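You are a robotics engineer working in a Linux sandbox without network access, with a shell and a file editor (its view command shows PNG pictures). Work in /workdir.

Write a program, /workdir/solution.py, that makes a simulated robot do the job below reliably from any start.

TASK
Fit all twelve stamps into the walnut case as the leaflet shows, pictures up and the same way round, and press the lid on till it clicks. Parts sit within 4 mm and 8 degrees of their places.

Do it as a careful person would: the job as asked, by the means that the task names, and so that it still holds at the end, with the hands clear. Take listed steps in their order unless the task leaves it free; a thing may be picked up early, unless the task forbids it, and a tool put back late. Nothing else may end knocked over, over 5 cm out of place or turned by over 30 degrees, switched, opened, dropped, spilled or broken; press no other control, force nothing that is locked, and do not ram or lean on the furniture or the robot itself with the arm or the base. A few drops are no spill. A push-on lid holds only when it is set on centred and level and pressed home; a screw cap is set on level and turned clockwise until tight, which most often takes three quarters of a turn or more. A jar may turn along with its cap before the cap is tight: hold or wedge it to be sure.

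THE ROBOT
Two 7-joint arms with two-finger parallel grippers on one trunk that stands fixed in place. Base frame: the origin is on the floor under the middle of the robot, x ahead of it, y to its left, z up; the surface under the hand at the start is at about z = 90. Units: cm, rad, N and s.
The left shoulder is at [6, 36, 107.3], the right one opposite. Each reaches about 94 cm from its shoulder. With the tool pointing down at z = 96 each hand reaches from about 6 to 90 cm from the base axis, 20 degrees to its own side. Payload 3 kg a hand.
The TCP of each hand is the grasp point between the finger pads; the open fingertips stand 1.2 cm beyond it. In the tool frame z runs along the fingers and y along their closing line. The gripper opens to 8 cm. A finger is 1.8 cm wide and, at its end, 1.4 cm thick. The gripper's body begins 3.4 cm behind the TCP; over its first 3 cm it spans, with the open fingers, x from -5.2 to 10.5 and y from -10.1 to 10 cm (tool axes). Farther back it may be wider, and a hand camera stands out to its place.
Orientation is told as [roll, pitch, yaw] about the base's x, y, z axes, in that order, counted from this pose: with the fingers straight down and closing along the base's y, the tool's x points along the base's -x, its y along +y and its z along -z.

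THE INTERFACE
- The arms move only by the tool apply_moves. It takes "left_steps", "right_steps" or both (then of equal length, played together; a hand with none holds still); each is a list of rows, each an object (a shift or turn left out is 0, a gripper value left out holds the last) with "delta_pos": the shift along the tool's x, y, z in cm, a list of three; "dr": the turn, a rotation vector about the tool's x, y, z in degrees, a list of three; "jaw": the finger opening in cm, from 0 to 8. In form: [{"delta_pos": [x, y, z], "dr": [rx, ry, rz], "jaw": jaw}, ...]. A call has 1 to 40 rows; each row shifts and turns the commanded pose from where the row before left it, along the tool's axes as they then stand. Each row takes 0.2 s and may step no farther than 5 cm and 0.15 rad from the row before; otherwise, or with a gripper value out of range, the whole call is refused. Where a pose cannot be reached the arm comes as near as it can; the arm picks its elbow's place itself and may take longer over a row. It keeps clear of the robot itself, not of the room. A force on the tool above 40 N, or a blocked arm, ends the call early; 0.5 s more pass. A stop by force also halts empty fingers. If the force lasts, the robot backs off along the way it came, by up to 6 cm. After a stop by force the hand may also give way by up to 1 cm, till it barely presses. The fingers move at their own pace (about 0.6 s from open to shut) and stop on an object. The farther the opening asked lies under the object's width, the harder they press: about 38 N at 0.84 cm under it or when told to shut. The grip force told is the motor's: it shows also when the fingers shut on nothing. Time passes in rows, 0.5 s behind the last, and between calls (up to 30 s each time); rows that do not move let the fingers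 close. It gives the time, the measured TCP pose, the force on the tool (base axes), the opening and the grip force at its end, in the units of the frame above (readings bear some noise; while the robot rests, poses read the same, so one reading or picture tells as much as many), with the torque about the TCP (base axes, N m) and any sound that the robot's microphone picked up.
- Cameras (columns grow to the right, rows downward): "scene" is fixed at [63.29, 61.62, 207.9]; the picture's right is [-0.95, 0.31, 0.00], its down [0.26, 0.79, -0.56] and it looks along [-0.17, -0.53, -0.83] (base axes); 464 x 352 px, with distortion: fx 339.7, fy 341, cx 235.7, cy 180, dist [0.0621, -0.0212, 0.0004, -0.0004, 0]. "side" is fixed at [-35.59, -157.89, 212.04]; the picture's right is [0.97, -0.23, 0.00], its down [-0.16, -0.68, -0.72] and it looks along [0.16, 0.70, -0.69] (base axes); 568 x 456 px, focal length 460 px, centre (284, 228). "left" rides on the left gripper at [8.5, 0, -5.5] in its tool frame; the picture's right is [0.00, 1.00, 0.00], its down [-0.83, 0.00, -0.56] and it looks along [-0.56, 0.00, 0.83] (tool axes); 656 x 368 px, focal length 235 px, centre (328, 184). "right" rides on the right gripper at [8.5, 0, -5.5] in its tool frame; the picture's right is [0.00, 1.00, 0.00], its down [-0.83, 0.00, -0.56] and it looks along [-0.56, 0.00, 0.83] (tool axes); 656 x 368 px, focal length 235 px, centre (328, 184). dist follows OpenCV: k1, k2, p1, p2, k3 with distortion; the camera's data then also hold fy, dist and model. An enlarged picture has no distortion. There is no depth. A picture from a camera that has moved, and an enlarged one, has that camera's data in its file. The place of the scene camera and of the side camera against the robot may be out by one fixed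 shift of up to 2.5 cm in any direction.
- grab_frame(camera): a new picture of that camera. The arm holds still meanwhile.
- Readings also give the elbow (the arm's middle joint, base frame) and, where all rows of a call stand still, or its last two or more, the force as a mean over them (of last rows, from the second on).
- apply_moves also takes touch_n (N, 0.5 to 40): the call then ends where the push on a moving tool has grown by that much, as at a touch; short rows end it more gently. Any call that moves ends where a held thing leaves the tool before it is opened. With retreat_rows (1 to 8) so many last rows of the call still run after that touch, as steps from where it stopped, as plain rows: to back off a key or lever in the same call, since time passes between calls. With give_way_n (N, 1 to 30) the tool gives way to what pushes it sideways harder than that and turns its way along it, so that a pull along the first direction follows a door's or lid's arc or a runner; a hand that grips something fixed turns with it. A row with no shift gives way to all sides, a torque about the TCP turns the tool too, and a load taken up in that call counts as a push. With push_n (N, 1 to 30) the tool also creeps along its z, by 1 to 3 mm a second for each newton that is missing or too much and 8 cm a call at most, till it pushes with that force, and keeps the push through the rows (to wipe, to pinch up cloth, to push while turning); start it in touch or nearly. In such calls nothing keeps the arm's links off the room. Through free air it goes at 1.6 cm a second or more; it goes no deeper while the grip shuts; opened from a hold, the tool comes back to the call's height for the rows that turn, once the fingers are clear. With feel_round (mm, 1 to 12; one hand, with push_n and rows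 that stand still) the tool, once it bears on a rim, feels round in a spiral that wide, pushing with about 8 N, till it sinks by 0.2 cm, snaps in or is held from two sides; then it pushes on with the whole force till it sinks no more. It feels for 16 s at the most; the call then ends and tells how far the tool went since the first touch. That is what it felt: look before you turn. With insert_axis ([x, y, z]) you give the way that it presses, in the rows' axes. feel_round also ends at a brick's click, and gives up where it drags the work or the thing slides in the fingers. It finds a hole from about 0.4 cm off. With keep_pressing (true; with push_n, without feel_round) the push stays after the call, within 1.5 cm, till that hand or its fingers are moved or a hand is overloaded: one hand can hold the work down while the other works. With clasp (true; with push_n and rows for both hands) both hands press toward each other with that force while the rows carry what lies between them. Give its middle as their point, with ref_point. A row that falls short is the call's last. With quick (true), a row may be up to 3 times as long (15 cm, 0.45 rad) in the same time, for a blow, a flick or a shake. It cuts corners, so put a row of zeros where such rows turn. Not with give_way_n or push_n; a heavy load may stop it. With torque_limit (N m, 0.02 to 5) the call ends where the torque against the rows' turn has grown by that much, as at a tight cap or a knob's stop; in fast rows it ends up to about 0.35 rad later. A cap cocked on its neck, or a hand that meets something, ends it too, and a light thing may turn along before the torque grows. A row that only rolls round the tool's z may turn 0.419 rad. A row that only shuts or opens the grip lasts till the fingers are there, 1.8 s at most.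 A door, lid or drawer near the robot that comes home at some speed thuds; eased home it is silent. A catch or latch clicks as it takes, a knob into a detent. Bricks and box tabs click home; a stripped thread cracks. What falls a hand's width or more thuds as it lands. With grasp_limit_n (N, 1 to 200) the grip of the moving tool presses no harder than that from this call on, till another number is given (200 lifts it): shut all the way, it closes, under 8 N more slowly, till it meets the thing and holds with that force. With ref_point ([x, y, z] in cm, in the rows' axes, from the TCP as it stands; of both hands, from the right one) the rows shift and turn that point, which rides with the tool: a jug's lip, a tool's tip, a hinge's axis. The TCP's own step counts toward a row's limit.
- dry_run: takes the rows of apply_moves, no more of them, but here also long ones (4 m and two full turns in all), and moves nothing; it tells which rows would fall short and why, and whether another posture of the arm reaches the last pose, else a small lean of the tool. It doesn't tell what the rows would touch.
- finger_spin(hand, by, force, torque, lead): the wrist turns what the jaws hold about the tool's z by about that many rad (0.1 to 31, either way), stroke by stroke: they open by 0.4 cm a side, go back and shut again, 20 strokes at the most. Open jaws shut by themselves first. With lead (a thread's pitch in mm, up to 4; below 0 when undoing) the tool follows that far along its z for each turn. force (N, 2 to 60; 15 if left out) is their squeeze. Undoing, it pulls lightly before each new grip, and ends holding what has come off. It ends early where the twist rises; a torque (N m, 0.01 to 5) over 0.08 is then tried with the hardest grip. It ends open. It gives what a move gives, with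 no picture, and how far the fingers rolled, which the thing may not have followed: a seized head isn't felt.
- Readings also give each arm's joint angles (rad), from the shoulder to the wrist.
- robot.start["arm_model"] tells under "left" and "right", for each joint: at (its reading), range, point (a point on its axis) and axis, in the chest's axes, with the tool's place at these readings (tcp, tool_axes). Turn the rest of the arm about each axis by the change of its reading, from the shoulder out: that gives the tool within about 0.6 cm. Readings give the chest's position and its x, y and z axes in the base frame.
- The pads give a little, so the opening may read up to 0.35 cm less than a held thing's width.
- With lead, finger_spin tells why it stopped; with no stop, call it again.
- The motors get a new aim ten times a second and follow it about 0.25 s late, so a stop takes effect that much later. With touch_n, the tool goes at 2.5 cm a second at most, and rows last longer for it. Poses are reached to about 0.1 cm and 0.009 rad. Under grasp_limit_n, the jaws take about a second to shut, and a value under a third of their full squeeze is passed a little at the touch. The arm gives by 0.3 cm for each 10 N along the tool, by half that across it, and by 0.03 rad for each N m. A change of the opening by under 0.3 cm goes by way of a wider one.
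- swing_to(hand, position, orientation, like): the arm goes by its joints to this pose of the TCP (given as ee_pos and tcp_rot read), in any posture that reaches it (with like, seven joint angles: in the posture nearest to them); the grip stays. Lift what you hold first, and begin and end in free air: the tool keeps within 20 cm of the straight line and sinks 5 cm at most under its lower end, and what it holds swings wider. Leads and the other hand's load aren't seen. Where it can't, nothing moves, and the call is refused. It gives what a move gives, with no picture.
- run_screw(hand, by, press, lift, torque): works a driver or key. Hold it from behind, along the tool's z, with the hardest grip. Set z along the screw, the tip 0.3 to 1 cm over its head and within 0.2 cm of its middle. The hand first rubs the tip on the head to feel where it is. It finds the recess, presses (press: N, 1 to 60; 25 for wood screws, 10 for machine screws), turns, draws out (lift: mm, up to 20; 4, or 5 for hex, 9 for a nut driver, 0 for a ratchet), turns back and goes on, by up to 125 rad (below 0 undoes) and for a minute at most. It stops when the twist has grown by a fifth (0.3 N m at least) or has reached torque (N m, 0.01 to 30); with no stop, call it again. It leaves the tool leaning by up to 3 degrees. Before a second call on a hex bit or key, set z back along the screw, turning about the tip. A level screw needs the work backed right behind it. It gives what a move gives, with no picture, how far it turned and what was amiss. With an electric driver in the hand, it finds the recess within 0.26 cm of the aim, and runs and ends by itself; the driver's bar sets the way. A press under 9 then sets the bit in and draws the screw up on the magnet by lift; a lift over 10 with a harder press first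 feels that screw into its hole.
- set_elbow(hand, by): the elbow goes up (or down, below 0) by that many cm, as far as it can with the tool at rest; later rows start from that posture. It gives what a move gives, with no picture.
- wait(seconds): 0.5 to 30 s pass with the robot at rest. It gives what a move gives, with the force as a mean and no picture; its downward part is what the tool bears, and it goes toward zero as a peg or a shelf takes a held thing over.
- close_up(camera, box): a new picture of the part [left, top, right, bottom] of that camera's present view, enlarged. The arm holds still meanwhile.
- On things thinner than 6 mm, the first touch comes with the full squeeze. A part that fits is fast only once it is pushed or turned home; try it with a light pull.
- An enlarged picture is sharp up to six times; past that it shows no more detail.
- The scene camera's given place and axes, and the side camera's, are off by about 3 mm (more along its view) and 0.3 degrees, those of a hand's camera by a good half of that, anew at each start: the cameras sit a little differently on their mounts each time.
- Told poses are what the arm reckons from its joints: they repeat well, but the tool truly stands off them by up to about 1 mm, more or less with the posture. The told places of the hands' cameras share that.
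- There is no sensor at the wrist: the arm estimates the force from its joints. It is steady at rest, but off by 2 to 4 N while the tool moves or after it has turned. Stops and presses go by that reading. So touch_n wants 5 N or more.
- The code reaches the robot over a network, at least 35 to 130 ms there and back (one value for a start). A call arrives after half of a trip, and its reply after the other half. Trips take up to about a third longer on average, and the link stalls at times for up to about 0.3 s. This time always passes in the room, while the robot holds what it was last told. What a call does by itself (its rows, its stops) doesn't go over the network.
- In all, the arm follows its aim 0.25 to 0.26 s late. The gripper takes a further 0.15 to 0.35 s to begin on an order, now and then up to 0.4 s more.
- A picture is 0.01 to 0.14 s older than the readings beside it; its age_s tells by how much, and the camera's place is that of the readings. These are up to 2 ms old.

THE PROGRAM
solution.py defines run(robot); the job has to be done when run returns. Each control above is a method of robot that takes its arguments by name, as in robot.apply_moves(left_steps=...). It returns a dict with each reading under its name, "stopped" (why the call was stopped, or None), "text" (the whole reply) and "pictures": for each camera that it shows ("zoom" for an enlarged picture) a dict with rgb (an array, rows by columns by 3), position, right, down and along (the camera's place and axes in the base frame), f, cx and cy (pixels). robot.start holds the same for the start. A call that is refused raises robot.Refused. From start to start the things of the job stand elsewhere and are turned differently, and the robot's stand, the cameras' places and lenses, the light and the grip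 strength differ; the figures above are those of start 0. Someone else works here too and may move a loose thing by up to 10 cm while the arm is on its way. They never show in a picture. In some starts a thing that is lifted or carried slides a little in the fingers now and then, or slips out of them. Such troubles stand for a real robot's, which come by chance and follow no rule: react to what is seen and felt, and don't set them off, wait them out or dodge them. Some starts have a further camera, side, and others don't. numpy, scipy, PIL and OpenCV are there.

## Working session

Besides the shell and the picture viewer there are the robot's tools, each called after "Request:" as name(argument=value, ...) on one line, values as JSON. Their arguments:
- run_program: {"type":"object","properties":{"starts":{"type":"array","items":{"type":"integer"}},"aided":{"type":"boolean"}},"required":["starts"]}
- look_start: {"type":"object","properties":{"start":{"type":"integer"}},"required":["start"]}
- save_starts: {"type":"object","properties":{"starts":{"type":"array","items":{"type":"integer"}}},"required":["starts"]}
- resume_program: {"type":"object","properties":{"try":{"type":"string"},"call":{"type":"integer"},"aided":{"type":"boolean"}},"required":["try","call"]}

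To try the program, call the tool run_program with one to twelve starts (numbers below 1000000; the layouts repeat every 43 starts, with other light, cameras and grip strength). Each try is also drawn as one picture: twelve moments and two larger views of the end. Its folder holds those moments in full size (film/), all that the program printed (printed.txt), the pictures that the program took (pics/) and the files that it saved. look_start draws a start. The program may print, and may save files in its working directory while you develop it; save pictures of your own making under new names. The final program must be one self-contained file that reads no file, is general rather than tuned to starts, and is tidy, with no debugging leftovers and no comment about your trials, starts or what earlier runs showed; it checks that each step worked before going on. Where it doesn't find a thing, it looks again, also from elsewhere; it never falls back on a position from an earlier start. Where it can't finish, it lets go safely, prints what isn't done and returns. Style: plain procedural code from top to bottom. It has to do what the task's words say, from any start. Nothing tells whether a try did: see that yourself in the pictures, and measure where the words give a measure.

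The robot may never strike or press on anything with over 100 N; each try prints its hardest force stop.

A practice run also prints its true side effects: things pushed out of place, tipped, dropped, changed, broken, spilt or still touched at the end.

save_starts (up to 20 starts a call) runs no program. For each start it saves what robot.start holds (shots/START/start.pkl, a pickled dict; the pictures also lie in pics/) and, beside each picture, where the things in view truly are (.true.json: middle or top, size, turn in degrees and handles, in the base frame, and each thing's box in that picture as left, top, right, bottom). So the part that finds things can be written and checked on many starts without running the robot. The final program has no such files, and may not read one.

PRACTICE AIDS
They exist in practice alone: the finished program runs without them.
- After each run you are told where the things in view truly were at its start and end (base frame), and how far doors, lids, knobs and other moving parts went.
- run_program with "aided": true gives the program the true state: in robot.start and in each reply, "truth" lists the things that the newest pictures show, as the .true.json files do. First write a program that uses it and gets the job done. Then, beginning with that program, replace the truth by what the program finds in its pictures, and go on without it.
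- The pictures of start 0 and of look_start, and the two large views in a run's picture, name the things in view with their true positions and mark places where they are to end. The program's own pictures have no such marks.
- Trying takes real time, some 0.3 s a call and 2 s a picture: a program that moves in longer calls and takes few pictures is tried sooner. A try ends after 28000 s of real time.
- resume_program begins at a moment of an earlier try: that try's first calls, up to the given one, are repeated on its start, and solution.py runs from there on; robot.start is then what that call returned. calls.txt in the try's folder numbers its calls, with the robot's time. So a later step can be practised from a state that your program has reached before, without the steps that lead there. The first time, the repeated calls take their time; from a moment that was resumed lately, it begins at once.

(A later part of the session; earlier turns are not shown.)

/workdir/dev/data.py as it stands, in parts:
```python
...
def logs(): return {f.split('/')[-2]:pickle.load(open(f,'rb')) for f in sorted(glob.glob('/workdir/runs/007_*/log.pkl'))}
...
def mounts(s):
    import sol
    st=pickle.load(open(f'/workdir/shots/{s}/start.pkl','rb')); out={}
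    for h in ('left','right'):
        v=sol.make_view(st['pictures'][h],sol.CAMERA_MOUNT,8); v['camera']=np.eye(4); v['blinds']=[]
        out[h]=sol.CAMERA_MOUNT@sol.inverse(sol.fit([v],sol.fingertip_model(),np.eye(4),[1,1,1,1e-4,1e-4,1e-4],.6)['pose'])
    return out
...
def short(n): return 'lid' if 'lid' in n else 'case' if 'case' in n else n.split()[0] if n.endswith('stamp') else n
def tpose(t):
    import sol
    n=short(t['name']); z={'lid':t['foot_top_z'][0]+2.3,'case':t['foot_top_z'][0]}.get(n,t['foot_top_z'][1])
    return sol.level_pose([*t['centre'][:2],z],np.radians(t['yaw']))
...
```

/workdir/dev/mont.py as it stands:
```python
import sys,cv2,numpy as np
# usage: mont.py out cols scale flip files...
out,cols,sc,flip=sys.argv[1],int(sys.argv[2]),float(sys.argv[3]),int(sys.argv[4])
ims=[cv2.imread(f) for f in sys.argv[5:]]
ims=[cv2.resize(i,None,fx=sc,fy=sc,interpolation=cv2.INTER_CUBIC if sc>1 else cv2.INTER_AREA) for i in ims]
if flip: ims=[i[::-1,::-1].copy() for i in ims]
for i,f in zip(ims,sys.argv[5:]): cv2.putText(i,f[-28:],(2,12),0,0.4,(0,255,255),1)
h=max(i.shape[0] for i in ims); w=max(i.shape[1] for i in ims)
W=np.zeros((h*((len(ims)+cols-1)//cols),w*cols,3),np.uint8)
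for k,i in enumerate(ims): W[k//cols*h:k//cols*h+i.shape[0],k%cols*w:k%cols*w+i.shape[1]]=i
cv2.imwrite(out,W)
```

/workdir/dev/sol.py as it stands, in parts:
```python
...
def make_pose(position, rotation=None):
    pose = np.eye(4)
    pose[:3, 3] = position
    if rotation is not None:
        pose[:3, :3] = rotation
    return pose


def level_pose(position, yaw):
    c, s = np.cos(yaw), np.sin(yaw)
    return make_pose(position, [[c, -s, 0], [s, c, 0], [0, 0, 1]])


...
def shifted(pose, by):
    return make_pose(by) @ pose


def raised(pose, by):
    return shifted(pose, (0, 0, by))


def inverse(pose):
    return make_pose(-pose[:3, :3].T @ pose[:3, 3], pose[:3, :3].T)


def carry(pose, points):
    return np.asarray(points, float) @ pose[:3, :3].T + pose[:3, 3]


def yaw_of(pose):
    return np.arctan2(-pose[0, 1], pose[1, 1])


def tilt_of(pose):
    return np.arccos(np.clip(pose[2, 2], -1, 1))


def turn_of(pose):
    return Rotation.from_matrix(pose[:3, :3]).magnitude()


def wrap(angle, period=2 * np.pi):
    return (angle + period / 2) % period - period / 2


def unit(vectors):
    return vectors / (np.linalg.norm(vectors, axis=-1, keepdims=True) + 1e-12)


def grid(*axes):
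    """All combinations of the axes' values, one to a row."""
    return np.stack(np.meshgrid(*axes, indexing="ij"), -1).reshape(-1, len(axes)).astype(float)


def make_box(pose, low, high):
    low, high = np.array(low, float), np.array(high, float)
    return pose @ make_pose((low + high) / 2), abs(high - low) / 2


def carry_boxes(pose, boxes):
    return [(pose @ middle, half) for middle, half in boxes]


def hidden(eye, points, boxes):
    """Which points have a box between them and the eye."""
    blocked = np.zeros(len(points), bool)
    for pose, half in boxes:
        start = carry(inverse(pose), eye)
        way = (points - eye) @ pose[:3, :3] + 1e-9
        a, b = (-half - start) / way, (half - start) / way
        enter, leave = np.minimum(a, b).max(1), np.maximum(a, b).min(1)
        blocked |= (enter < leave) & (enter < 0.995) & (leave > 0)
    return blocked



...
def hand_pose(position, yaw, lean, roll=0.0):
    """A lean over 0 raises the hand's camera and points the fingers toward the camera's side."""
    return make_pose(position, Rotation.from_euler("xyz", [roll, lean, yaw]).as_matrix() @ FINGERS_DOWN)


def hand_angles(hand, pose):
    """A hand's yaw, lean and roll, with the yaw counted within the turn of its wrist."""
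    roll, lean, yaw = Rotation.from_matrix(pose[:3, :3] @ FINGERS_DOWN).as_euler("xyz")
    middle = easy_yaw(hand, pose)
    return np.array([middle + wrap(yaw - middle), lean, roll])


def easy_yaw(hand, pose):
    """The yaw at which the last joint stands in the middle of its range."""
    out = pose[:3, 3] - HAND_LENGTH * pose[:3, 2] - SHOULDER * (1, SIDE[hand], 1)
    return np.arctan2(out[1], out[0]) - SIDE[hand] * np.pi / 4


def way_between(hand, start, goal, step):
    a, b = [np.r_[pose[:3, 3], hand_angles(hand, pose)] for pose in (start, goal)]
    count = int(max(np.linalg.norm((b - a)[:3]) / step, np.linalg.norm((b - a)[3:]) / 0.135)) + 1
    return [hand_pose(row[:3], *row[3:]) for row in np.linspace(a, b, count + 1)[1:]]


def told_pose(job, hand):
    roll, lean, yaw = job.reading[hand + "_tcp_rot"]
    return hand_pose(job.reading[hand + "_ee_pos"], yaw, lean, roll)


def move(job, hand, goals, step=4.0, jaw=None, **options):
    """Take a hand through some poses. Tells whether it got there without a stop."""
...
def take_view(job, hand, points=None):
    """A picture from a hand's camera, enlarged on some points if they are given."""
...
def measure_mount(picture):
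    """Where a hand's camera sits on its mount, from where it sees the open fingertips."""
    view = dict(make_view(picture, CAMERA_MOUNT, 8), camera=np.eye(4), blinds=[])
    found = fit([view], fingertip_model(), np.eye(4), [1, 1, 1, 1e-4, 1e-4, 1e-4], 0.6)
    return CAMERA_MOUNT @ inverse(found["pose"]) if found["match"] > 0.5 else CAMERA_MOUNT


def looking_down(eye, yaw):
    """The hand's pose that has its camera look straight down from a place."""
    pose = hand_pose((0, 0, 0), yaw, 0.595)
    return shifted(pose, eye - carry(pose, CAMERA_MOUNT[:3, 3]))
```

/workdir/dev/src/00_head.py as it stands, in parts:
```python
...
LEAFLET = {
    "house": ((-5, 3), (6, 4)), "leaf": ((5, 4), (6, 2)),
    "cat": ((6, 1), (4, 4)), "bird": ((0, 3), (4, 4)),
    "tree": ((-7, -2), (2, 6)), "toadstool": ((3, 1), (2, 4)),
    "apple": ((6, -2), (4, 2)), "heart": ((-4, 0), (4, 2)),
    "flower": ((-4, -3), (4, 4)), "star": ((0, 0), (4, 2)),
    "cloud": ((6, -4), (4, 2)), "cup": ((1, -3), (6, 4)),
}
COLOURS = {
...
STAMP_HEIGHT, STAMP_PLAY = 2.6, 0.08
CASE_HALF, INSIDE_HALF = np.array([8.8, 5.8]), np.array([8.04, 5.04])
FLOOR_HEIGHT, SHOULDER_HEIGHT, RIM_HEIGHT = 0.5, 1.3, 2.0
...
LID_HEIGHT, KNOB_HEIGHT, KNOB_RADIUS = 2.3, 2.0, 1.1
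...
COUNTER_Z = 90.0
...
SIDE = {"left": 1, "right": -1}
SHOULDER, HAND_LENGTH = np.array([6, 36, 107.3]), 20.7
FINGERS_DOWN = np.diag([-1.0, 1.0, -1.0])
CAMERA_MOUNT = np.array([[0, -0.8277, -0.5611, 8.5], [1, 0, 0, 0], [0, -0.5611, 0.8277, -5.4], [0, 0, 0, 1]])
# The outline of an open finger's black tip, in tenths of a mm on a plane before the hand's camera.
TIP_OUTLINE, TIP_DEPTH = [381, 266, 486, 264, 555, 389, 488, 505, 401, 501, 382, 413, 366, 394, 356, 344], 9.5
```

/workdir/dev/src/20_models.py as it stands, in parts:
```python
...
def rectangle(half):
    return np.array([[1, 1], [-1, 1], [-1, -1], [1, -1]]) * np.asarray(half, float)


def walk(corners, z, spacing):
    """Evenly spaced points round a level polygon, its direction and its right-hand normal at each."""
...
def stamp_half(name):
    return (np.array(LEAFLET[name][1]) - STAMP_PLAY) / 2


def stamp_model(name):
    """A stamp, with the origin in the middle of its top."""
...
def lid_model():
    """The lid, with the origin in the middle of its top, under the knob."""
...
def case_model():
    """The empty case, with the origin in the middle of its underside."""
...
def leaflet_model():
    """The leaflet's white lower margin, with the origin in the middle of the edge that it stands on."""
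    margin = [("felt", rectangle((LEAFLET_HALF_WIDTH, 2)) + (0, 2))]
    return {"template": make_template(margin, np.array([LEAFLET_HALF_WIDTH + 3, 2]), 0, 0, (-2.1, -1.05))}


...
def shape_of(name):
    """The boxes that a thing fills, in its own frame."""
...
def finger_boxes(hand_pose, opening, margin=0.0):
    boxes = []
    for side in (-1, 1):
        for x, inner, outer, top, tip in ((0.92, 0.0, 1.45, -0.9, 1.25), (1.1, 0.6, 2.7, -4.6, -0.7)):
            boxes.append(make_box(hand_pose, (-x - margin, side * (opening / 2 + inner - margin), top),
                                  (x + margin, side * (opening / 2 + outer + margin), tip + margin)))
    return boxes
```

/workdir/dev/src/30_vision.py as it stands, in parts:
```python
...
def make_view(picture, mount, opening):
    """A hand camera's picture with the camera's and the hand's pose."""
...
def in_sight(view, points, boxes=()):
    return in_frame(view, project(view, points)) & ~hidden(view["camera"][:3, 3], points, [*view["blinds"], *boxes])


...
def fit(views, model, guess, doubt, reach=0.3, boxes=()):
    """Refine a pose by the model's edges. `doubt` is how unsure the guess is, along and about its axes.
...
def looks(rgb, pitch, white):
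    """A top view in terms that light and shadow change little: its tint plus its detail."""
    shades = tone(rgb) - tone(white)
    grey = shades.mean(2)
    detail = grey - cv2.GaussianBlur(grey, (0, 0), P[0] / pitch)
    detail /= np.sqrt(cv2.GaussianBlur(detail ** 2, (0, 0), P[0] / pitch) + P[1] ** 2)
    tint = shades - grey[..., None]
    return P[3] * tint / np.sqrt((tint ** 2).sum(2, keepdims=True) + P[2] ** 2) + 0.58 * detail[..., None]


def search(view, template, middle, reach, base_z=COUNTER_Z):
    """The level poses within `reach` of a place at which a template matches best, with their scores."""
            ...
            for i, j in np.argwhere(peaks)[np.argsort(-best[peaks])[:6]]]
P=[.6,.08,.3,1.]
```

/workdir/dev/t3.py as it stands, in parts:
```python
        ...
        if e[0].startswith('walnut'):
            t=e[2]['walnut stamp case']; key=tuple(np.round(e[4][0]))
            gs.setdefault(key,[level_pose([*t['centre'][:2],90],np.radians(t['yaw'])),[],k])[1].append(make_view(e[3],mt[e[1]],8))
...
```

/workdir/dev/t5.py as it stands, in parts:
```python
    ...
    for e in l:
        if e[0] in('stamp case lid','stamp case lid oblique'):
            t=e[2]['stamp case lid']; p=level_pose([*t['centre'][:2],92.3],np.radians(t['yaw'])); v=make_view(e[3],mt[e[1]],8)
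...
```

```bash
cd /workdir/dev; python3 - <<'E'
v=open('src/30_vision.py').read()
v=v.replace('P=[.6,.08,.3,1.]\n','').replace('P[0]','0.6').replace('P[1] ** 2','0.08 ** 2').replace('P[2] ** 2','0.3 ** 2').replace('P[3]','1.3')
open('src/30_vision.py','w').write(v)
g=open('src/10_geom.py').read()
g=g.replace('def hidden(','''def clearance(boxes, others):
    """The least gap between two sets of boxes; below 0 where they overlap."""
    (a, a_half), (b, b_half) = [map(np.array, zip(*group)) for group in (boxes, others)]
    own, their = np.broadcast_arrays(a[:, None, :3, :3].swapaxes(2, 3), b[None, :, :3, :3].swapaxes(2, 3))
    crossed = np.cross(own[:, :, :, None], their[:, :, None]).reshape(len(a), len(b), 9, 3)
    axes = np.concatenate([own, their, unit(crossed + 1e-6)], 2).swapaxes(2, 3)
    apart = abs((a[:, None, None, :3, 3] - b[None, :, None, :3, 3]) @ axes)
    widths = a_half[:, None, None] @ abs(own @ axes) + b_half[None, :, None] @ abs(their @ axes)
    return (apart - widths).max(3).min()


def hidden(''').replace('def tilt_of(','''def levelled(pose):
    return level_pose(pose[:3, 3], yaw_of(pose))


def tilt_of(''')
open('src/10_geom.py','w').write(g)
m=open('src/20_models.py').read()
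m+='''

def hand_boxes(hand_pose, opening):
    """The fingers, the gripper's body and the camera on its stalk."""
    return [*finger_boxes(hand_pose, opening), make_box(hand_pose, (-3.2, -10.3, -11), (3.2, 10.3, -3.6)),
            make_box(hand_pose, (-5.2, -5.2, -25), (5.2, 5.2, -6)), make_box(hand_pose, (0, -2, -9), (11, 2, -3.9))]
'''
open('src/20_models.py','w').write(m)
h=open('src/00_head.py').read()
h=h.replace('"cloud": ((6, -4), (4, 2)), "cup": ((1, -3), (6, 4)),\n}','''"cup": ((1, -3), (6, 4)), "cloud": ((6, -4), (4, 2)),
}
# How far each stamp is nudged from its middle, up to its neighbours, to leave the play to those after it.
SNUG = {
    "house": (-0.08, 0.08), "leaf": (0.08, 0.08), "cat": (0.08, 0.16), "bird": (-0.16, 0.08),
    "tree": (-0.08, 0.06), "toadstool": (0.16, 0.16), "apple": (0.08, 0.24), "heart": (-0.16, 0.16),
    "flower": (-0.16, 0.1), "star": (0.0, 0.16), "cup": (-0.24, 0.1), "cloud": (-0.08, 0.08),
}''')
h+='''
# How unsure a pose is, along and about its axes: of a thing that lies flat, and of one that may not.
LYING, ASKEW = np.array([0.5, 0.5, 0.08, 0.004, 0.004, 0.15]), np.array([0.5, 0.5, 0.6, 0.2, 0.2, 0.15])
CARRY_Z = COUNTER_Z + 5.0
'''
open('src/00_head.py','w').write(h)
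E
cat >> src/40_motion.py <<'E'


def spare_reach(hand, pose):
    """How much farther the arm could stretch at a pose; below 0 also where the wrist can't turn so far."""
    out = (pose[:3, 3] - SHOULDER * (1, SIDE[hand], 1)) @ pose[:3, :3] - (0, 0, HAND_LENGTH)
    stretch = np.hypot(out[2], np.linalg.norm(out[:2]) - WRIST_OFFSET)
    twist = abs(hand_angles(hand, pose)[0] - easy_yaw(hand, pose))
    return min(ARM_LENGTH - stretch, 25 * (2.7 - twist))


def obstacles(job, without=()):
    poses = job.poses | {name: job.poses["case"] @ pose for name, pose in job.packed.items()}
    return [box for name, pose in poses.items() if name not in without for box in carry_boxes(pose, shape_of(name))]


def travel(job, hand, goal, jaw=None):
    """Go up, across and down to a pose, clear of all known things, after the other hand has made room."""
    if job.at_work not in (hand, None) and not park(job):
        return False
    job.at_work = hand
    start, body, least_z = job.aim[hand], hand_boxes(np.eye(4), 8), CARRY_Z + 7
    if job.held:
        body += carry_boxes(job.in_hand, shape_of(job.held))
        least_z = CARRY_Z + max(abs(pose[2, :3]) @ half - pose[2, 3] + start[2, 3]
                                for pose, half in carry_boxes(start, body))
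    things, routes = obstacles(job, [job.held]), []
    for rise, farthest in grid([0, 3, 8], [200, 82, 72]):
        z = max(least_z, min(start[2, 3], goal[2, 3])) + rise
        above = [raised(pose, max(z - pose[2, 3], 0)) for pose in (start, goal)]
        drawn_back = [shifted(pose, (farthest - pose[0, 3], 0, 0)) for pose in above if pose[0, 3] > farthest]
        route = [above[0], *drawn_back, above[1]]
        passed = [pose for a, b in zip(route, route[1:]) for pose in way_between(hand, a, b, 2)]
        room = min(min(spare_reach(hand, pose) + 1, clearance(carry_boxes(pose, body), things) if things else 9)
                   for pose in passed)
        routes.append((room, route))
        if room > 0.6:
            break
    return move(job, hand, [*max(routes, key=lambda entry: entry[0])[1], goal], jaw=jaw)


def park(job):
    hand = job.at_work
    if not travel(job, hand, hand_pose((50, 45 * SIDE[hand], 118), -2.4 * SIDE[hand], 0.35)):
        return False
    job.at_work = None
    return True


def set_jaw(job, hand, opening, **options):
    job.reading = job.robot.apply_moves(**{hand + "_steps": [{"jaw": float(opening)}]}, **options)
    return job.reading[hand + "_grip_width"]


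def look_at(job, point, distance, slant=0.0):
    """Bring a hand's camera over a point, or at a slant to it. Gives that hand, or None."""
    options = []
    for hand in SIDE if not job.held else [job.at_work]:
        now = hand_angles(hand, job.aim[hand])[0]
        for yaw, lean in grid(now + np.arange(12) * np.pi / 6, CAMERA_DOWN + slant + np.array([0, 0.2])):
            pose = hand_pose(0, yaw, lean)
            pose = shifted(pose, point - carry(pose @ CAMERA_MOUNT, (0, -0.1 * distance, distance)))
            if spare_reach(hand, pose) > 2 and clearance(hand_boxes(pose, 8), obstacles(job)) > 2:
                cost = (abs(hand_angles(hand, pose)[0] - now) + 3 * (hand != job.at_work)
                        + 2 * abs(wrap(yaw - np.pi)) + 20 * (lean - CAMERA_DOWN - slant))
                options.append((cost, hand, pose))
    for _, hand, pose in sorted(options, key=lambda option: option[0])[:3]:
        if travel(job, hand, pose, jaw=None if job.held else 8):
            return hand
    return None
E
python3 - <<'E'
m=open('src/40_motion.py').read()
a=m.index('def looking_down'); b=m.index('def spare_reach'); m=m[:a]+m[b:]
open('src/40_motion.py','w').write(m)
h=open('src/00_head.py').read()
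h=h.replace('SHOULDER, HAND_LENGTH = np.array([6, 36, 107.3]), 20.7','SHOULDER, ARM_LENGTH, WRIST_OFFSET, HAND_LENGTH = np.array([6, 36, 107.3]), 71.9, 8.8, 20.7')
h=h.replace("# The outline of an open","CAMERA_DOWN = 0.595  # the hand's lean at which its camera looks straight down\n# The outline of an open")
open('src/00_head.py','w').write(h)
E
cat > src/50_find.py <<'E'


# ---------------------------------------------------------------- finding the things

def is_sure(found, least=0.6):
    return found["match"] > least and found["seen"] > 0.2


def corners_of(name, pose, margin):
    half = (stamp_half(name) if name in LEAFLET else CASE_HALF) + margin
    return carry(pose, np.c_[rectangle(half), np.zeros(4)])


def is_vacant(job, name, pose):
    others = obstacles(job, [name])
    return not others or clearance(carry_boxes(pose, shape_of(name)), others) > -0.5


def spot(job, hand, view, names, middle, reach):
    """Search a picture for some things and confirm each in an enlarged one. Gives the names found."""
    hints = [(score, name, pose) for name in names
             for score, pose in search(view, job.models[name]["template"], middle, reach)[:3] if score > 0.6]
    spotted = []
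    for _, name, pose in sorted(hints, key=lambda hint: -hint[0]):
        if name in spotted or not is_vacant(job, name, pose) or not in_sight(view, corners_of(name, pose, -0.3)).all():
            continue
        if name in LEAFLET and fit([view], job.models[name], pose, LYING)["match"] < 0.4:
            continue
        close = take_view(job, hand, corners_of(name, pose, 1.5))
        found = best_fit([close], job.models[name], [pose], LYING, 0.3 if name in LEAFLET else 0.6)
        print("  spot", name, round(_, 2), pose[:2, 3], found["match"], found["seen"])  # DEV
        if is_sure(found, 0.72 if name in LEAFLET else 0.6):
            job.poses[name] = found["pose"]
            spotted.append(name)
    return spotted


def best_fit(views, model, guesses, doubt, spread, boxes=()):
    """The best fit from some guesses and, while none is good, from places `spread` around them."""
    best = None
    for by in spread * grid([0, 1, -1], [0, 1, -1], [0])[:9 if spread else 1]:
        for guess in guesses:
            found = fit(views, model, guess @ make_pose(by), doubt, 0.3, boxes)
            if best is None or found["match"] > best["match"]:
                best = found
            if best["match"] > 0.85:
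                return best
    return best


def survey(job, names):
    """Look along the counter, from one place after another, till the named things are found."""
    missing = list(names)
    for x, lean, offset in ((62, 0.84, 0), (74, 0.6, 10), (56, 0.84, -8)):
        for hand, y in (("left", 4), ("left", 26), ("right", -18), ("right", -42)):
            pose = hand_pose(0, np.pi + 0.008 * min(y + offset + 25, 0) + 0.008 * max(y + offset - 25, 0), lean)
            if not travel(job, hand, shifted(pose, (x, y + offset, 125) - carry(pose, CAMERA_MOUNT[:3, 3])), jaw=8):
                continue
            view = take_view(job, hand)
            for score, pose in search(view, job.models["leaflet"]["template"], (88, y + offset), 16)[:1]:
                print("  leaflet", score, pose[:2, 3])  # DEV
                if score > job.leaflet_score:
                    job.leaflet_score, job.poses["leaflet"] = score, pose
            spotted = spot(job, hand, view, missing, (76, y + offset), 30)
            missing = [name for name in missing if name not in spotted]
            if not missing and "leaflet" in job.poses:
                return True
    return False


def find_again(job, name):
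    """Look for a thing that isn't where it was: round that place first, then everywhere."""
    place = job.poses[name][:3, 3]
    for distance, slant in ((28, 0.0), (26, 0.25)):
        hand = look_at(job, place, distance, slant)
        if hand and spot(job, hand, take_view(job, hand), [name], place, 16):
            return True
    return survey(job, [name])


def track(job, view, name):
    """Measure a loose thing anew where it was last seen. Tells whether it is still there."""
    doubt = ASKEW if tilt_of(job.poses[name]) > 0.03 else LYING
    found = best_fit([view], job.models[name], [job.poses[name]], doubt, 0.3, obstacles(job, [name]))
    print("  track", name, round(found["match"], 2), round(found["seen"], 2), (found["pose"] - job.poses[name])[:3, 3])  # DEV
    if is_sure(found):
        job.poses[name] = found["pose"]
    return is_sure(found)


def filled_case_model(job):
    """The case together with the stamps that are in it."""
    edges, solids = [job.models["case"]["edges"]], list(job.models["case"]["solids"])
    for name, pose in job.packed.items():
        own = job.models[name]["edges"][::2].copy()
        own[:, :5] = own[:, :5] @ pose[:3, :3].T
        own[:, 0] += pose[:3, 3]
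        edges.append(own)
        solids += carry_boxes(pose, shape_of(name))
    return {"edges": np.vstack(edges), "solids": solids}
E
cat > src/60_carry.py <<'E'


# ---------------------------------------------------------------- taking things up and setting them down

def grips_for(name):
    """The ways to hold a thing: a cost, the hand's pose in the thing's frame, and the width between the pads."""
    grips = []
    for lean in np.radians([20, 10, 30, 0, 40]):
        tip_drop = 1.25 * np.cos(lean) + 0.92 * np.sin(lean)
        if name == "lid":
            grips += [(3 * lean + abs(np.cos(yaw)), hand_pose((0, 0, tip_drop + 0.3), yaw, lean), 2 * KNOB_RADIUS)
                      for yaw in np.arange(12) * np.pi / 6]
            continue
        for quarter in range(4):
            length, width = 2 * np.roll(stamp_half(name), quarter)
            for along in (0, -0.8, 0.8) if length > 3 else (0,):
                grip = level_pose(0, quarter * np.pi / 2) @ hand_pose((along, 0, tip_drop - 0.8 - 0.3 * lean), 0, lean)
                grips.append((4 * abs(lean - 0.35) + abs(along), grip, width))
    return grips


def release_height(job, name, grip, width, target):
    """How far over its place a thing has to be let go for the fingers to stay clear of the rest."""
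    others = obstacles(job, [name])
    for height in np.arange(0, 1.25, 0.1):
        if all(clearance(hand_boxes(raised(target, height) @ grip, width + more), others) > 0.12 for more in (0, 0.7)):
            return height
    return None


def plan_grip(job, name, targets):
    """The best hand and grip that take a thing from where it lies to one of some places, or None."""
    source, others, options = levelled(job.poses[name]), obstacles(job, [name]), []
    for number, (own_cost, grip, width) in enumerate(grips_for(name)):
        rooms = [(clearance(hand_boxes(source @ grip, width + more), others), width + more) for more in (1.6, 1.0, 0.6)]
        room, opening = next((entry for entry in rooms if entry[0] > 0.3), rooms[-1])
        if room < 0.1:
            continue
        for hand in SIDE:
            for rank, target in enumerate(targets):
                spare = min(spare_reach(hand, raised(pose @ grip, z)) for pose in (source, target) for z in (0, 5))
                height = release_height(job, name, grip, width, target) if spare > 0.5 else None
                if height is None:
                    continue
                yaws = [hand_angles(hand, pose)[0] for pose in (job.aim[hand], source @ grip, target @ grip)]
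                cost = (own_cost + 0.5 * rank + 2 * height + 0.6 * max(4 - spare, 0) + 2 * (width + 1.6 - opening)
                        + 0.2 * abs(np.diff(yaws)).sum() + 0.5 * (hand != job.at_work)
                        + 1.5 * job.failed_grips.count((name, hand, number)))
                options.append(SimpleNamespace(cost=cost, hand=hand, number=number, grip=grip, width=width,
                                               opening=opening, target=target))
    return min(options, key=lambda option: option.cost, default=None)


def measure_held(job, view):
    """Measure how the held thing sits in the fingers. Tells whether it is still there."""
    closing = abs(job.in_hand[1, :3])
    guess, model = view["hand"] @ job.in_hand, job.models[job.held]
    loose = best_fit([view], model, [guess], np.r_[0.4, 0.4, 0.4, 0.01 + 0.1 * closing], 0.4)
    firm = fit([view], model, guess, np.r_[0.3, 0.3, 0.08, 0.004, 0.004, 0.02])
    slid = turn_of(inverse(guess) @ loose["pose"]) > 0.05 or loose["match"] > firm["match"] + 0.08
    found = loose if slid else firm
    print("  held", round(firm["match"], 2), round(firm["seen"], 2), six(inverse(guess) @ firm["pose"]), "loose", round(loose["match"], 2), six(inverse(guess) @ loose["pose"]))  # DEV
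    if is_sure(found):
        job.in_hand = inverse(view["hand"]) @ found["pose"]
    return is_sure(found)


def let_go(job, hand, opening):
    job.poses[job.held] = told_pose(job, hand) @ job.in_hand
    job.held = None
    set_jaw(job, hand, min(opening, 8))
    move(job, hand, [raised(job.aim[hand], 2.5)], step=1.3)


def pick_up(job, name, plan):
    hand = plan.hand
    if not travel(job, hand, raised(levelled(job.poses[name]) @ plan.grip, 3.2), jaw=plan.opening):
        return False
    if not track(job, take_view(job, hand), name):
        return False
    grasp = levelled(job.poses[name]) @ plan.grip
    if move(job, hand, [raised(grasp, 2.2), grasp], step=1, touch_n=10):
        width = set_jaw(job, hand, 0)
        print("  grip", width, plan.width)  # DEV
        if abs(width + 0.1 - plan.width) < 0.35:
            job.held, job.in_hand = name, inverse(told_pose(job, hand)) @ job.poses[name]
            job.in_hand[1, 3] = 0
            return True
        set_jaw(job, hand, min(max(width + 1, plan.opening), 8))
    move(job, hand, [raised(job.aim[hand], 3)])
    return False


def free_places(job, name, yaw):
    """Poses on the bare counter, among the other things and in easy reach, at one place and several turns."""
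    others, z = obstacles(job, [name]), COUNTER_Z + job.models[name]["template"]["origin_z"]
    radius = np.linalg.norm(job.models[name]["template"]["half"])
    (near, right), (far, left) = job.area

    def merit(place):
        room = clearance([make_box(make_pose((*place, z)), (-radius, -radius, -2), (radius, radius, 0))], others)
        return 10 * min(room, 2.5) - np.linalg.norm(place - (62, 0)) + 10 * min(place[0] - near - radius + 3, 0)

    place = max(grid(np.arange(near, far, 1.5), np.arange(right, left, 1.5)), key=merit)
    return [level_pose((*place, z), yaw + turn * np.pi / 3) for turn in (0, 1, -1, 2, -2, 3)]


def set_down(job, plan, target):
    """Put the held thing on the counter."""
    hand = plan.hand
    goal = target @ inverse(job.in_hand)
    if travel(job, hand, raised(goal, 4)) and measure_held(job, take_view(job, hand)):
        move(job, hand, [target @ inverse(job.in_hand)], step=1, touch_n=8)
    let_go(job, hand, plan.width + 1)


def shift_aside(job, name, yaw):
    """Move a thing to where it can be gripped from all sides; if it is hemmed in, move its neighbour."""
    loose = [other for other in job.poses if other in LEAFLET or other == "lid"]
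    for mover in sorted(loose, key=lambda other: np.linalg.norm((job.poses[other] - job.poses[name])[:2, 3]))[:4]:
        plan = plan_grip(job, mover, free_places(job, mover, yaw))
        if plan:
            print("aside", mover, show(plan))  # DEV
            if not pick_up(job, mover, plan):
                job.failed_grips.append((mover, plan.hand, plan.number))
                return find_again(job, mover)
            set_down(job, plan, plan.target)
            return True
    return False
E
cat > src/70_pack.py <<'E'


# ---------------------------------------------------------------- packing the stamps

def seat_of(name, offset=(0, 0)):
    return make_pose((*np.add(LEAFLET[name][0], offset), FLOOR_HEIGHT + STAMP_HEIGHT))


def way_in(job, name):
    """The offsets from its seat at which a stamp best passes its neighbours' tops, and then the case's rim."""
    middle, half, snug = np.array(LEAFLET[name][0]), stamp_half(name), np.array(SNUG[name])
    low, high = np.full(2, -9.0), np.full(2, 9.0)
    for other, pose in job.packed.items():
        apart = np.array(LEAFLET[other][0]) - middle
        gaps = abs(apart) - half - stamp_half(other)
        axis = gaps.argmax()
        if gaps.max() < 1 and gaps.min() < -1:
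            outline = carry(pose, walk(rectangle(stamp_half(other)), 0, 0.1)[0])[:, :2] - middle
            beside = outline[abs(outline[:, 1 - axis]) < half[1 - axis], axis]
            if apart[axis] > 0:
                high[axis] = min(high[axis], beside.min() - half[axis])
            else:
                low[axis] = max(low[axis], beside.max() + half[axis])
    margin = np.minimum(0.3, (high - low) / 2)
    past_rim = np.clip(snug, -INSIDE_HALF + half - middle + 0.2, INSIDE_HALF - half - middle - 0.2)
    past_tops = np.clip(past_rim, low + margin, high - margin)
    print("  way", low, high, past_tops, past_rim)  # DEV
    return past_tops, np.where(past_rim == snug, past_tops, past_rim)


def line_up(job, hand, wanted, tolerance):
    """Bring the held thing to a pose in the case's frame, by pictures that show both.

    Gives the case's pose as the hand's aims have to take it, or None if either isn't seen.
    """
    model = filled_case_model(job)
    for attempt in range(5):
        view = take_view(job, hand)
        if not measure_held(job, view):
            return None
        held = view["hand"] @ job.in_hand
        blinds = [(pose, half + 0.1) for pose, half in carry_boxes(held, shape_of(job.held))]
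        found = best_fit([view], model, [job.poses["case"]], LYING, 0.3,
                         blinds + obstacles(job, ["case", job.held, *job.packed]))
        miss = inverse(wanted) @ inverse(found["pose"]) @ held
        print("  case", round(found["match"], 2), round(found["seen"], 2), six(inverse(job.poses["case"]) @ found["pose"]), found["doubt"][:3], "miss", six(miss))  # DEV
        if found["match"] < 0.5 or found["doubt"][:2].max() > 0.08:
            return None
        job.poses["case"] = found["pose"]
        case = job.aim[hand] @ inverse(view["hand"]) @ levelled(found["pose"])
        sideways = abs(corners_of(job.held, miss, 0) - corners_of(job.held, np.eye(4), 0))[:, :2].max()
        if attempt and sideways < tolerance * (0.7 + 0.3 * attempt):
            return case
        if not move(job, hand, [case @ wanted @ inverse(job.in_hand)], step=0.6):
            return None
    return None


def insert(job, name, plan):
    """Lower the held stamp into its place and let go. Tells whether it went in."""
    hand, (past_tops, past_rim) = plan.hand, way_in(job, name)
    entry = raised(seat_of(name, past_tops), STAMP_HEIGHT + 0.3)
    if not travel(job, hand, job.poses["case"] @ raised(entry, 1.2) @ inverse(job.in_hand)):
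        return False
    case = line_up(job, hand, entry, 0.07)
    if case is None:
        return False
    grip = inverse(job.in_hand)
    height = release_height(job, name, grip, plan.width, job.poses["case"] @ seat_of(name, SNUG[name]))
    if height is None:
        return False
    over_rim = RIM_HEIGHT - FLOOR_HEIGHT + 0.25
    stations = [(past_tops, over_rim + 0.2), (past_rim, over_rim), (past_rim, height + 0.1), (SNUG[name], height + 0.1)]
    went_in = move(job, hand, [case @ raised(seat_of(name, offset), z) @ grip for offset, z in stations],
                   step=0.35, touch_n=8)
    print("  in", went_in, height, job.reading["stopped"], job.reading[hand + "_contact_force"], job.reading["t"])  # DEV
    if not went_in:
        move(job, hand, [raised(job.aim[hand], 2.5)])
        return False
    let_go(job, hand, plan.width + 0.6)
    return True


def check_case(job, name):
    """Look into the case and measure the stamps in it. Tells whether the named one sits in its place."""
    hand = look_at(job, job.poses["case"][:3, 3], 21)
    if not hand:
        return False
    view = take_view(job, hand, corners_of("case", raised(job.poses["case"], 3), 1))
    expected = job.packed | {name: seat_of(name, SNUG[name])}
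    stamps = [box for other, pose in expected.items() for box in carry_boxes(job.poses["case"] @ pose, shape_of(other))]
    found = best_fit([view], job.models["case"], [job.poses["case"]], LYING, 0.4, stamps)
    print("  check", round(found["match"], 2), round(found["seen"], 2), six(inverse(job.poses["case"]) @ found["pose"]), found["doubt"][:3])  # DEV
    if found["match"] < 0.5:
        return False
    case = job.poses["case"] = found["pose"]
    for other, pose in expected.items():
        free = best_fit([view], job.models[other], [case @ pose], ASKEW, 0.3)
        flat = fit([view], job.models[other], case @ pose, LYING * (1, 1, 0.1, 1, 1, 1))
        off = inverse(case @ seat_of(other)) @ free["pose"]
        if other == name or abs(six(inverse(case @ pose) @ flat["pose"])[:2]).max() > 0.04: print("   ", other, round(flat["match"], 2), six(inverse(case @ seat_of(other)) @ flat["pose"]), SNUG[other], "free", round(free["match"], 2), six(off))  # DEV
        if is_sure(flat) and abs(off[2, 3]) < 0.4 and flat["match"] > free["match"] - 0.1:
            job.packed[other] = inverse(case) @ flat["pose"]
            job.poses.pop(other, None)
        elif other == name and is_sure(free):
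            job.poses[name] = free["pose"]
    return name in job.packed


def pack(job, name):
    for _ in range(6):
        plan = plan_grip(job, name, [job.poses["case"] @ seat_of(name, SNUG[name])])
        if not plan:
            if not shift_aside(job, name, yaw_of(job.poses["case"])):
                return False
            continue
        print(name, show(plan))  # DEV
        if not pick_up(job, name, plan):
            job.failed_grips.append((name, plan.hand, plan.number))
            if not find_again(job, name):
                return False
        elif not insert(job, name, plan):
            return False
        elif check_case(job, name):
            return True
    return False
E
cat > src/90_run.py <<'E'


# ---------------------------------------------------------------- the job

def run(robot):
    job = SimpleNamespace(robot=robot, reading=robot.start, poses={}, packed={}, held=None, in_hand=None,
                          at_work="right", failed_grips=[], leaflet_score=0.6)
    job.aim = {hand: told_pose(job, hand) for hand in SIDE}
    job.mount = {hand: measure_mount(robot.start["pictures"][hand]) for hand in SIDE}
    job.models = {name: stamp_model(name) for name in LEAFLET}
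    job.models |= {"case": case_model(), "lid": lid_model(), "leaflet": leaflet_model()}
    robot.job = job  # DEV
    if not survey(job, [*LEAFLET, "case", "lid"]):
        print("not found")
        return
    places = [pose[:2, 3] for pose in job.poses.values()]
    job.area = np.min(places, 0), np.max(places, 0)
    for name in LEAFLET:
        if not pack(job, name):
            print("not done", name)
            break
E
cat > rec.py <<'E'


# ---- development only
import pickle as _pickle, builtins as _b, time as _time, copy as _copy
np.set_printoptions(precision=2,suppress=True,linewidth=200)
def six(p): return np.r_[p[:3,3],Rotation.from_matrix(p[:3,:3]).as_rotvec(degrees=True).round(1)]
def show(p): return '%s cost %.1f w %.1f open %.1f yaw/lean %s at %s'%(p.hand,p.cost,p.width,p.opening,np.degrees(hand_angles(p.hand,p.target@p.grip)[:2]).round(),p.target[:2,3])
class _Rec:
    def __init__(s,r): s._r=r; s.start=r.start; s.Refused=r.Refused; s.log=[('start',{},r.start)]; s.job=None; s.states={}; s.truth={t['name']:t for t in r.start.get('truth',[])}
    def __getattr__(s,n):
        f=getattr(s._r,n)
        def g(**k):
            if s.job: s.states[len(s.log)-1]=_copy.deepcopy({a:b for a,b in vars(s.job).items() if a not in('robot','models','reading')})
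            r=f(**k); s.log.append((n,k,r))
            for t in r.get('truth',[]): s.truth[t['name']]=t
            if r.get('stopped'): print('  STOP',r['stopped'])
            snd=[l for l in r.get('text','').split('\n') if 'sound' in l.lower() or 'heard' in l.lower()]
            if snd: print('  SOUND',snd)
            return r
        return g
_out=[]; _R=[None]
def print(*a):
    line=' '.join(str(x) for x in a); _out.append('%3d '%(len(_R[0].log)-1 if _R[0] else 0)+line)
    if not _R[0]: _b.print(line)
_run=run
def run(robot):
    r=_R[0]=_Rec(robot); t0=_time.time()
    try: _run(r)
    finally:
        _pickle.dump(r.log,open('log.pkl','wb')); _pickle.dump(r.states,open('states.pkl','wb')); open('dev.txt','w').write('\n'.join(_out)+'\n')
        _b.print('real %.0f cpu %.0f packed %d'%(_time.time()-t0,_time.process_time(),len(r.job.packed) if r.job else -1),_out[-1][:150] if _out else '')
E
cat > build.sh <<'E'
#!/bin/bash
# sol.py: all sources with DEV lines; dev build (with recorder) goes to solution.py with "dev", the clean one with "final"
cd /workdir/dev; cat src/*.py > sol.py
grep -v '# DEV$' sol.py > final.py
cat sol.py rec.py > soldev.py
[ "$1" = dev ] && cp soldev.py ../solution.py
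[ "$1" = final ] && cp final.py ../solution.py
python3 -m pyflakes final.py 2>/dev/null; python3 -c "import final"
E
./build.sh dev; cat > t10.py <<'E'
from data import *
from soldev import *
L=logs(); M={'case':case_model(),'lid':lid_model()}
for k,l in L.items():
    mt=mounts(int(k[9:]))
    for e in l:
        if e[0] in('walnut stamp case','walnut stamp case oblique','stamp case lid oblique'):
            t=e[2][e[0].replace(' oblique','')]; p=tpose(t); v=make_view(e[3],mt[e[1]],8)
            r=best_fit([v],M[short(e[0])],[p],LYING,.3); print(k,e[0][-12:],round(r['match'],2),round(r['seen'],2),six(inverse(p)@r['pose']))
E
python3 t10.py
```

```text
007_start0 t stamp case 0.73 0.6 [ 0.12  0.04  0.03  0.   -0.1   0.4 ]
007_start0 case oblique 0.85 0.26 [ 0.04  0.04 -0.05 -0.1   0.    0.3 ]
007_start0  lid oblique 0.97 0.99 [ 0.04  0.14 -0.04  0.1   0.    0.  ]
007_start10 t stamp case 0.85 0.6 [ 0.06  0.04 -0.    0.   -0.2  -0.3 ]
007_start10 case oblique 1.0 0.26 [ 0.04  0.09  0.01  0.2   0.1  -0.1 ]
007_start10  lid oblique 0.99 0.99 [ 0.22  0.03 -0.02 -0.1  -0.1   0.1 ]
007_start11 t stamp case 0.82 0.6 [-0.04  0.14  0.02  0.1   0.    0.2 ]
007_start11 case oblique 0.77 0.26 [-0.07  0.13 -0.04 -0.1  -0.1   0.2 ]
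007_start11  lid oblique 0.99 0.99 [ 0.08  0.27 -0.03  0.1   0.1  -0.  ]
007_start2  lid oblique 0.99 1.0 [ 0.07 -0.02  0.01  0.    0.1   0.4 ]
007_start2 t stamp case 0.82 0.6 [ 0.08  0.07 -0.03  0.2  -0.   -0.3 ]
007_start2 case oblique 1.0 0.26 [ 0.13  0.09 -0.05 -0.1   0.1  -0.3 ]
007_start24  lid oblique 0.98 1.0 [ 0.15  0.12 -0.02  0.1   0.2   0.2 ]
007_start24 t stamp case 0.8 0.6 [-0.02 -0.18  0.03  0.1  -0.    0.  ]
007_start24 case oblique 1.0 0.26 [ 0.01 -0.19 -0.    0.   -0.1  -0.1 ]
007_start8  lid oblique 0.98 0.99 [-0.21 -0.06  0.07  0.1  -0.2   0.  ]
007_start8 t stamp case 0.78 0.6 [ 0.08 -0.07 -0.05 -0.    0.1  -0.6 ]
007_start8 case oblique 0.86 0.48 [ 0.13 -0.06 -0.03 -0.1   0.2  -0.5 ]
```

Request:
run_program(starts=[0,2], aided=true)

```text
start 0: the program ran to its end; ended at 67 s after 44 calls; force stops 0; side effects: none; picture: runs/009_start0/film.png
truly, at the start (base frame, cm): walnut stamp case middle [76.0, 2.2, 91.0], turned -91.0 degrees; house stamp middle [61.2, 1.8, 91.3], turned -136.0 degrees; bird stamp middle [64.4, -18.9, 91.3], turned -135.0 degrees; leaf stamp middle [78.4, 18.0, 91.3], turned 146.0 degrees; toadstool stamp middle [69.0, 23.5, 91.3], turned 155.0 degrees; cat stamp middle [62.4, 23.6, 91.3], turned 15.0 degrees; tree stamp middle [81.1, -22.3, 91.3], turned 168.0 degrees; heart stamp middle [84.8, -12.1, 91.3], turned -55.0 degrees; star stamp middle [70.2, -15.0, 91.3], turned -91.0 degrees; flower stamp middle [76.2, -14.3, 91.3], turned -170.0 degrees; cup stamp middle [68.8, 16.0, 91.3], turned -1.0 degrees; apple stamp middle [88.8, 22.9, 91.3], turned 148.0 degrees; cloud stamp middle [74.1, 31.7, 91.3], turned -5.0 degrees; stamp case lid middle [78.0, -45.2, 92.2], turned 176.0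 degrees
truly, at the end (base frame, cm): walnut stamp case middle [76.0, 2.2, 91.0], turned -91.0 degrees; house stamp middle [61.2, 1.8, 91.3], turned -136.0 degrees; bird stamp middle [64.4, -18.9, 91.3], turned -135.0 degrees; leaf stamp middle [78.4, 18.0, 91.3], turned 146.0 degrees; toadstool stamp middle [69.0, 23.5, 91.3], turned 155.0 degrees; cat stamp middle [62.4, 23.6, 91.3], turned 15.0 degrees; tree stamp middle [81.1, -22.3, 91.3], turned 168.0 degrees; heart stamp middle [84.8, -12.1, 91.3], turned -55.0 degrees; star stamp middle [70.2, -15.0, 91.3], turned -91.0 degrees; flower stamp middle [76.2, -14.3, 91.3], turned -170.0 degrees; cup stamp middle [68.8, 16.0, 91.3], turned -1.0 degrees; apple stamp middle [88.8, 22.9, 91.3], turned 148.0 degrees; cloud stamp middle [74.1, 31.7, 91.3], turned -5.0 degrees; stamp case lid middle [78.0, -45.2, 92.2], turned 176.0 degrees; pen barrel middle [75.0, -62.0, 95.5], turned -90.0 degrees; trim ring middle [75.0, -68.0, 94.0], turned -90.0 degrees
real 76 cpu 13 packed 0  44 not found

start 2: the program ran to its end; ended at 99 s after 60 calls; force stops 0; side effects: stamp sprig is still touched; picture: runs/009_start2/film.png
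truly, at the start (base frame, cm): walnut stamp case middle [74.1, -2.7, 91.0], turned -92.0 degrees; house stamp middle [59.6, -12.1, 91.3], turned 91.0 degrees; bird stamp middle [63.8, 7.9, 91.3], turned 175.0 degrees; leaf stamp middle [83.5, 23.3, 91.3], turned 67.0 degrees; toadstool stamp middle [64.1, -3.9, 91.3], turned -31.0 degrees; cat stamp middle [63.1, 19.8, 91.3], turned -124.0 degrees; tree stamp middle [60.1, -20.5, 91.3], turned -2.0 degrees; heart stamp middle [69.7, -15.4, 91.3], turned -136.0 degrees; star stamp middle [69.6, -23.9, 91.3], turned 129.0 degrees; flower stamp middle [76.1, -24.3, 91.3], turned 21.0 degrees; cup stamp middle [71.1, 13.9, 91.3], turned 32.0 degrees; apple stamp middle [76.7, 20.7, 91.3], turned 149.0 degrees; cloud stamp middle [70.1, 24.1, 91.3], turned 157.0 degrees; stamp case lid middle [68.2, -42.0, 92.2], turned -58.0 degrees
truly, at the end (base frame, cm): walnut stamp case middle [74.1, -2.7, 91.0], turned -92.0 degrees; house stamp middle [77.4, 2.2, 91.9], turned -93.0 degrees; bird stamp middle [63.8, 7.9, 91.3], turned 175.0 degrees; leaf stamp middle [77.9, -7.8, 95.9], turned -93.0 degrees; toadstool stamp middle [64.1, -3.9, 91.3], turned -31.0 degrees; cat stamp middle [63.1, 19.8, 91.3], turned -124.0 degrees; tree stamp middle [60.1, -20.5, 91.3], turned -2.0 degrees; heart stamp middle [69.7, -15.4, 91.3], turned -136.0 degrees; star stamp middle [69.6, -23.9, 91.3], turned 129.0 degrees; flower stamp middle [76.1, -24.3, 91.3], turned 21.0 degrees; cup stamp middle [71.1, 13.9, 91.3], turned 32.0 degrees; apple stamp middle [76.7, 20.7, 91.3], turned 149.0 degrees; cloud stamp middle [70.1, 24.1, 91.3], turned 157.0 degrees; stamp case lid middle [68.2, -42.0, 92.2], turned -58.0 degrees; leaflet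 middle [93.3, -3.5, 103.3], turned -90.0 degrees
truly, parts that move: left stock cupboard door turns from 0 (shut) to 108 (open) degrees: 0 at the start, 0 to 0 on the way, 0 at the end
real 115 cpu 11 packed 1  60 not done leaf
```

```bash
cd /workdir; cat runs/009_start0/dev.txt | sed -E 's/([0-9]\.[0-9]{2})[0-9]+/\1/g'; tail -22 runs/009_start2/dev.txt| sed -E 's/([0-9]\.[0-9]{2})[0-9]+/\1/g; s/  +/ /g'; ls runs/009_start2/pics/*.png | tail -8; python3 dev/mont.py /tmp/m.png 3 1 0 $(ls runs/009_start2/pics/*.png | tail -6)
```

```text
  3   leaflet 0.80 [89.65 -6.67]
  4   spot house 0.92 [61.26  1.8 ] 1.0 1.0
  5   spot flower 0.91 [ 76.22 -14.26] 0.99 1.0
  6   spot toadstool 0.9 [68.96 23.36] 1.0 1.0
  7   spot heart 0.89 [ 84.8  -12.06] 1.0 1.0
  8   spot bird 0.89 [ 64.34 -18.88] 0.89 1.0
  9   spot tree 0.86 [ 81.06 -22.18] 0.93 1.0
 10   spot leaf 0.86 [78.42 17.86] 1.0 1.0
 11   spot star 0.83 [ 70.28 -15.14] 1.0 1.0
 12   spot cup 0.71 [68.74 15.88] 0.99 1.0
 13   spot case 0.65 [76.    2.68] 0.88 0.34
 15   leaflet 0.70 [89.21  8.95]
 16   spot cat 0.86 [62.36 23.58] 0.98 1.0
 19   leaflet 0.82 [89.65 -7.33]
 20   spot lid 0.76 [ 77.87 -45.39] 0.98 1.0
 22   leaflet 0.66 [ 90.09 -25.17]
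 25   leaflet 0.73 [89.43 -3.05]
 27   leaflet 0.58 [85.69 33.47]
 30   leaflet 0.78 [89.43 -7.45]
 31   spot apple 0.63 [88.54 22.58] 0.48 1.0
 33   leaflet 0.69 [ 89.65 -15.17]
 36   leaflet 0.80 [89.87 -7.85]
 37   spot apple 0.64 [88.76 22.62] 1.0 1.0
 39   leaflet 0.72 [89.43  3.59]
 42   leaflet 0.78 [89.65 -9.17]
 44   leaflet 0.67 [ 93.17 -67.05]
 44 not found
 28 track house 1.0 1.0 [-0.03 0.06 -0.03]
 30 grip 5.83 5.92
 30 way [-9. -9.] [9. 9.] [ 0.12 -0.12] [ 0.12 -0.12]
 32 held 1.0 1.0 [-0. 0.1 0.01 -0.1 0. -0.1 ] loose 1.0 [-0. 0.05 -0.06 -0.9 -0. -0. ]
 32 case 0.8 0.1 [-0.05 -0.07 -0.12 -0.1 0.1 0. ] [0.02 0.04 0.03] miss [ 0.2 0.18 1.29 -0.1 -0. 0. ]
 34 held 1.0 1.0 [ 0. -0.01 -0.02 -0. 0. 0.1 ] loose 1.0 [ 0. -0.03 -0.05 -0.2 0.1 0. ]
 34 case 0.86 0.15 [ 0. 0.01 0.1 -0. -0.1 0.1 ] [0.02 0.03 0.02] miss [-0.01 0.03 0.01 -0.1 0.1 -0. ]
 35 in True 0.0 None [1.7, 1.9, 1.8] 51.3
 39 check 0.9 0.45 [-0.02 -0.01 -0.03 0. 0. 0.1 ] [0.01 0. 0.01]
 39 house 1.0 [-0.04 0.02 0. 0.2 0.1 -0.1 ] (-0.08, 0.08) free 1.0 [-0.01 -0.01 0.14 0. -0.6 -0.2 ]
 39 aside leaf left cost 4.3 w 5.9 open 7.5 yaw/lean [58. 30.] at [ 61.14 -12.17]
 42 track leaf 1.0 1.0 [-0.11 0.05 -0.13]
 44 grip 5.83 5.92
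 48 leaf right cost 0.7 w 5.9 open 7.5 yaw/lean [178. 20.] at [78.03 -8.13]
 53 spot leaf 0.75 [65.26 1.71] 1.0 1.0
 53 leaf right cost 4.0 w 1.9 open 3.5 yaw/lean [88. 0.] at [78.03 -8.13]
 56 track leaf 0.99 1.0 [-0.09 -0.22 -0.02]
 58 grip 1.83 1.92
 58 way [-9. -9.] [9. 9.] [-0.12 -0.12] [-0.12 -0.12]
 60 held 0.99 0.92 [-0.03 0.01 -0.03 0. -0.1 -0. ] loose 0.99 [-0.01 0.01 -0.01 0.1 -0.2 -0. ]
 60 case 0.97 0.11 [ 0. -0.03 0. -0. -0. 0.1 ] [0.5 0.02 0.03] miss [ 0.1 0.14 1.14 0.1 -0.2 -0.5 ]
 60 not done leaf
runs/009_start2/pics/039_right.png
runs/009_start2/pics/041_right.png
runs/009_start2/pics/047_zoom.png
runs/009_start2/pics/051_left.png
runs/009_start2/pics/064_left.png
runs/009_start2/pics/065_zoom.png
runs/009_start2/pics/069_right.png
runs/009_start2/pics/074_right.png
```

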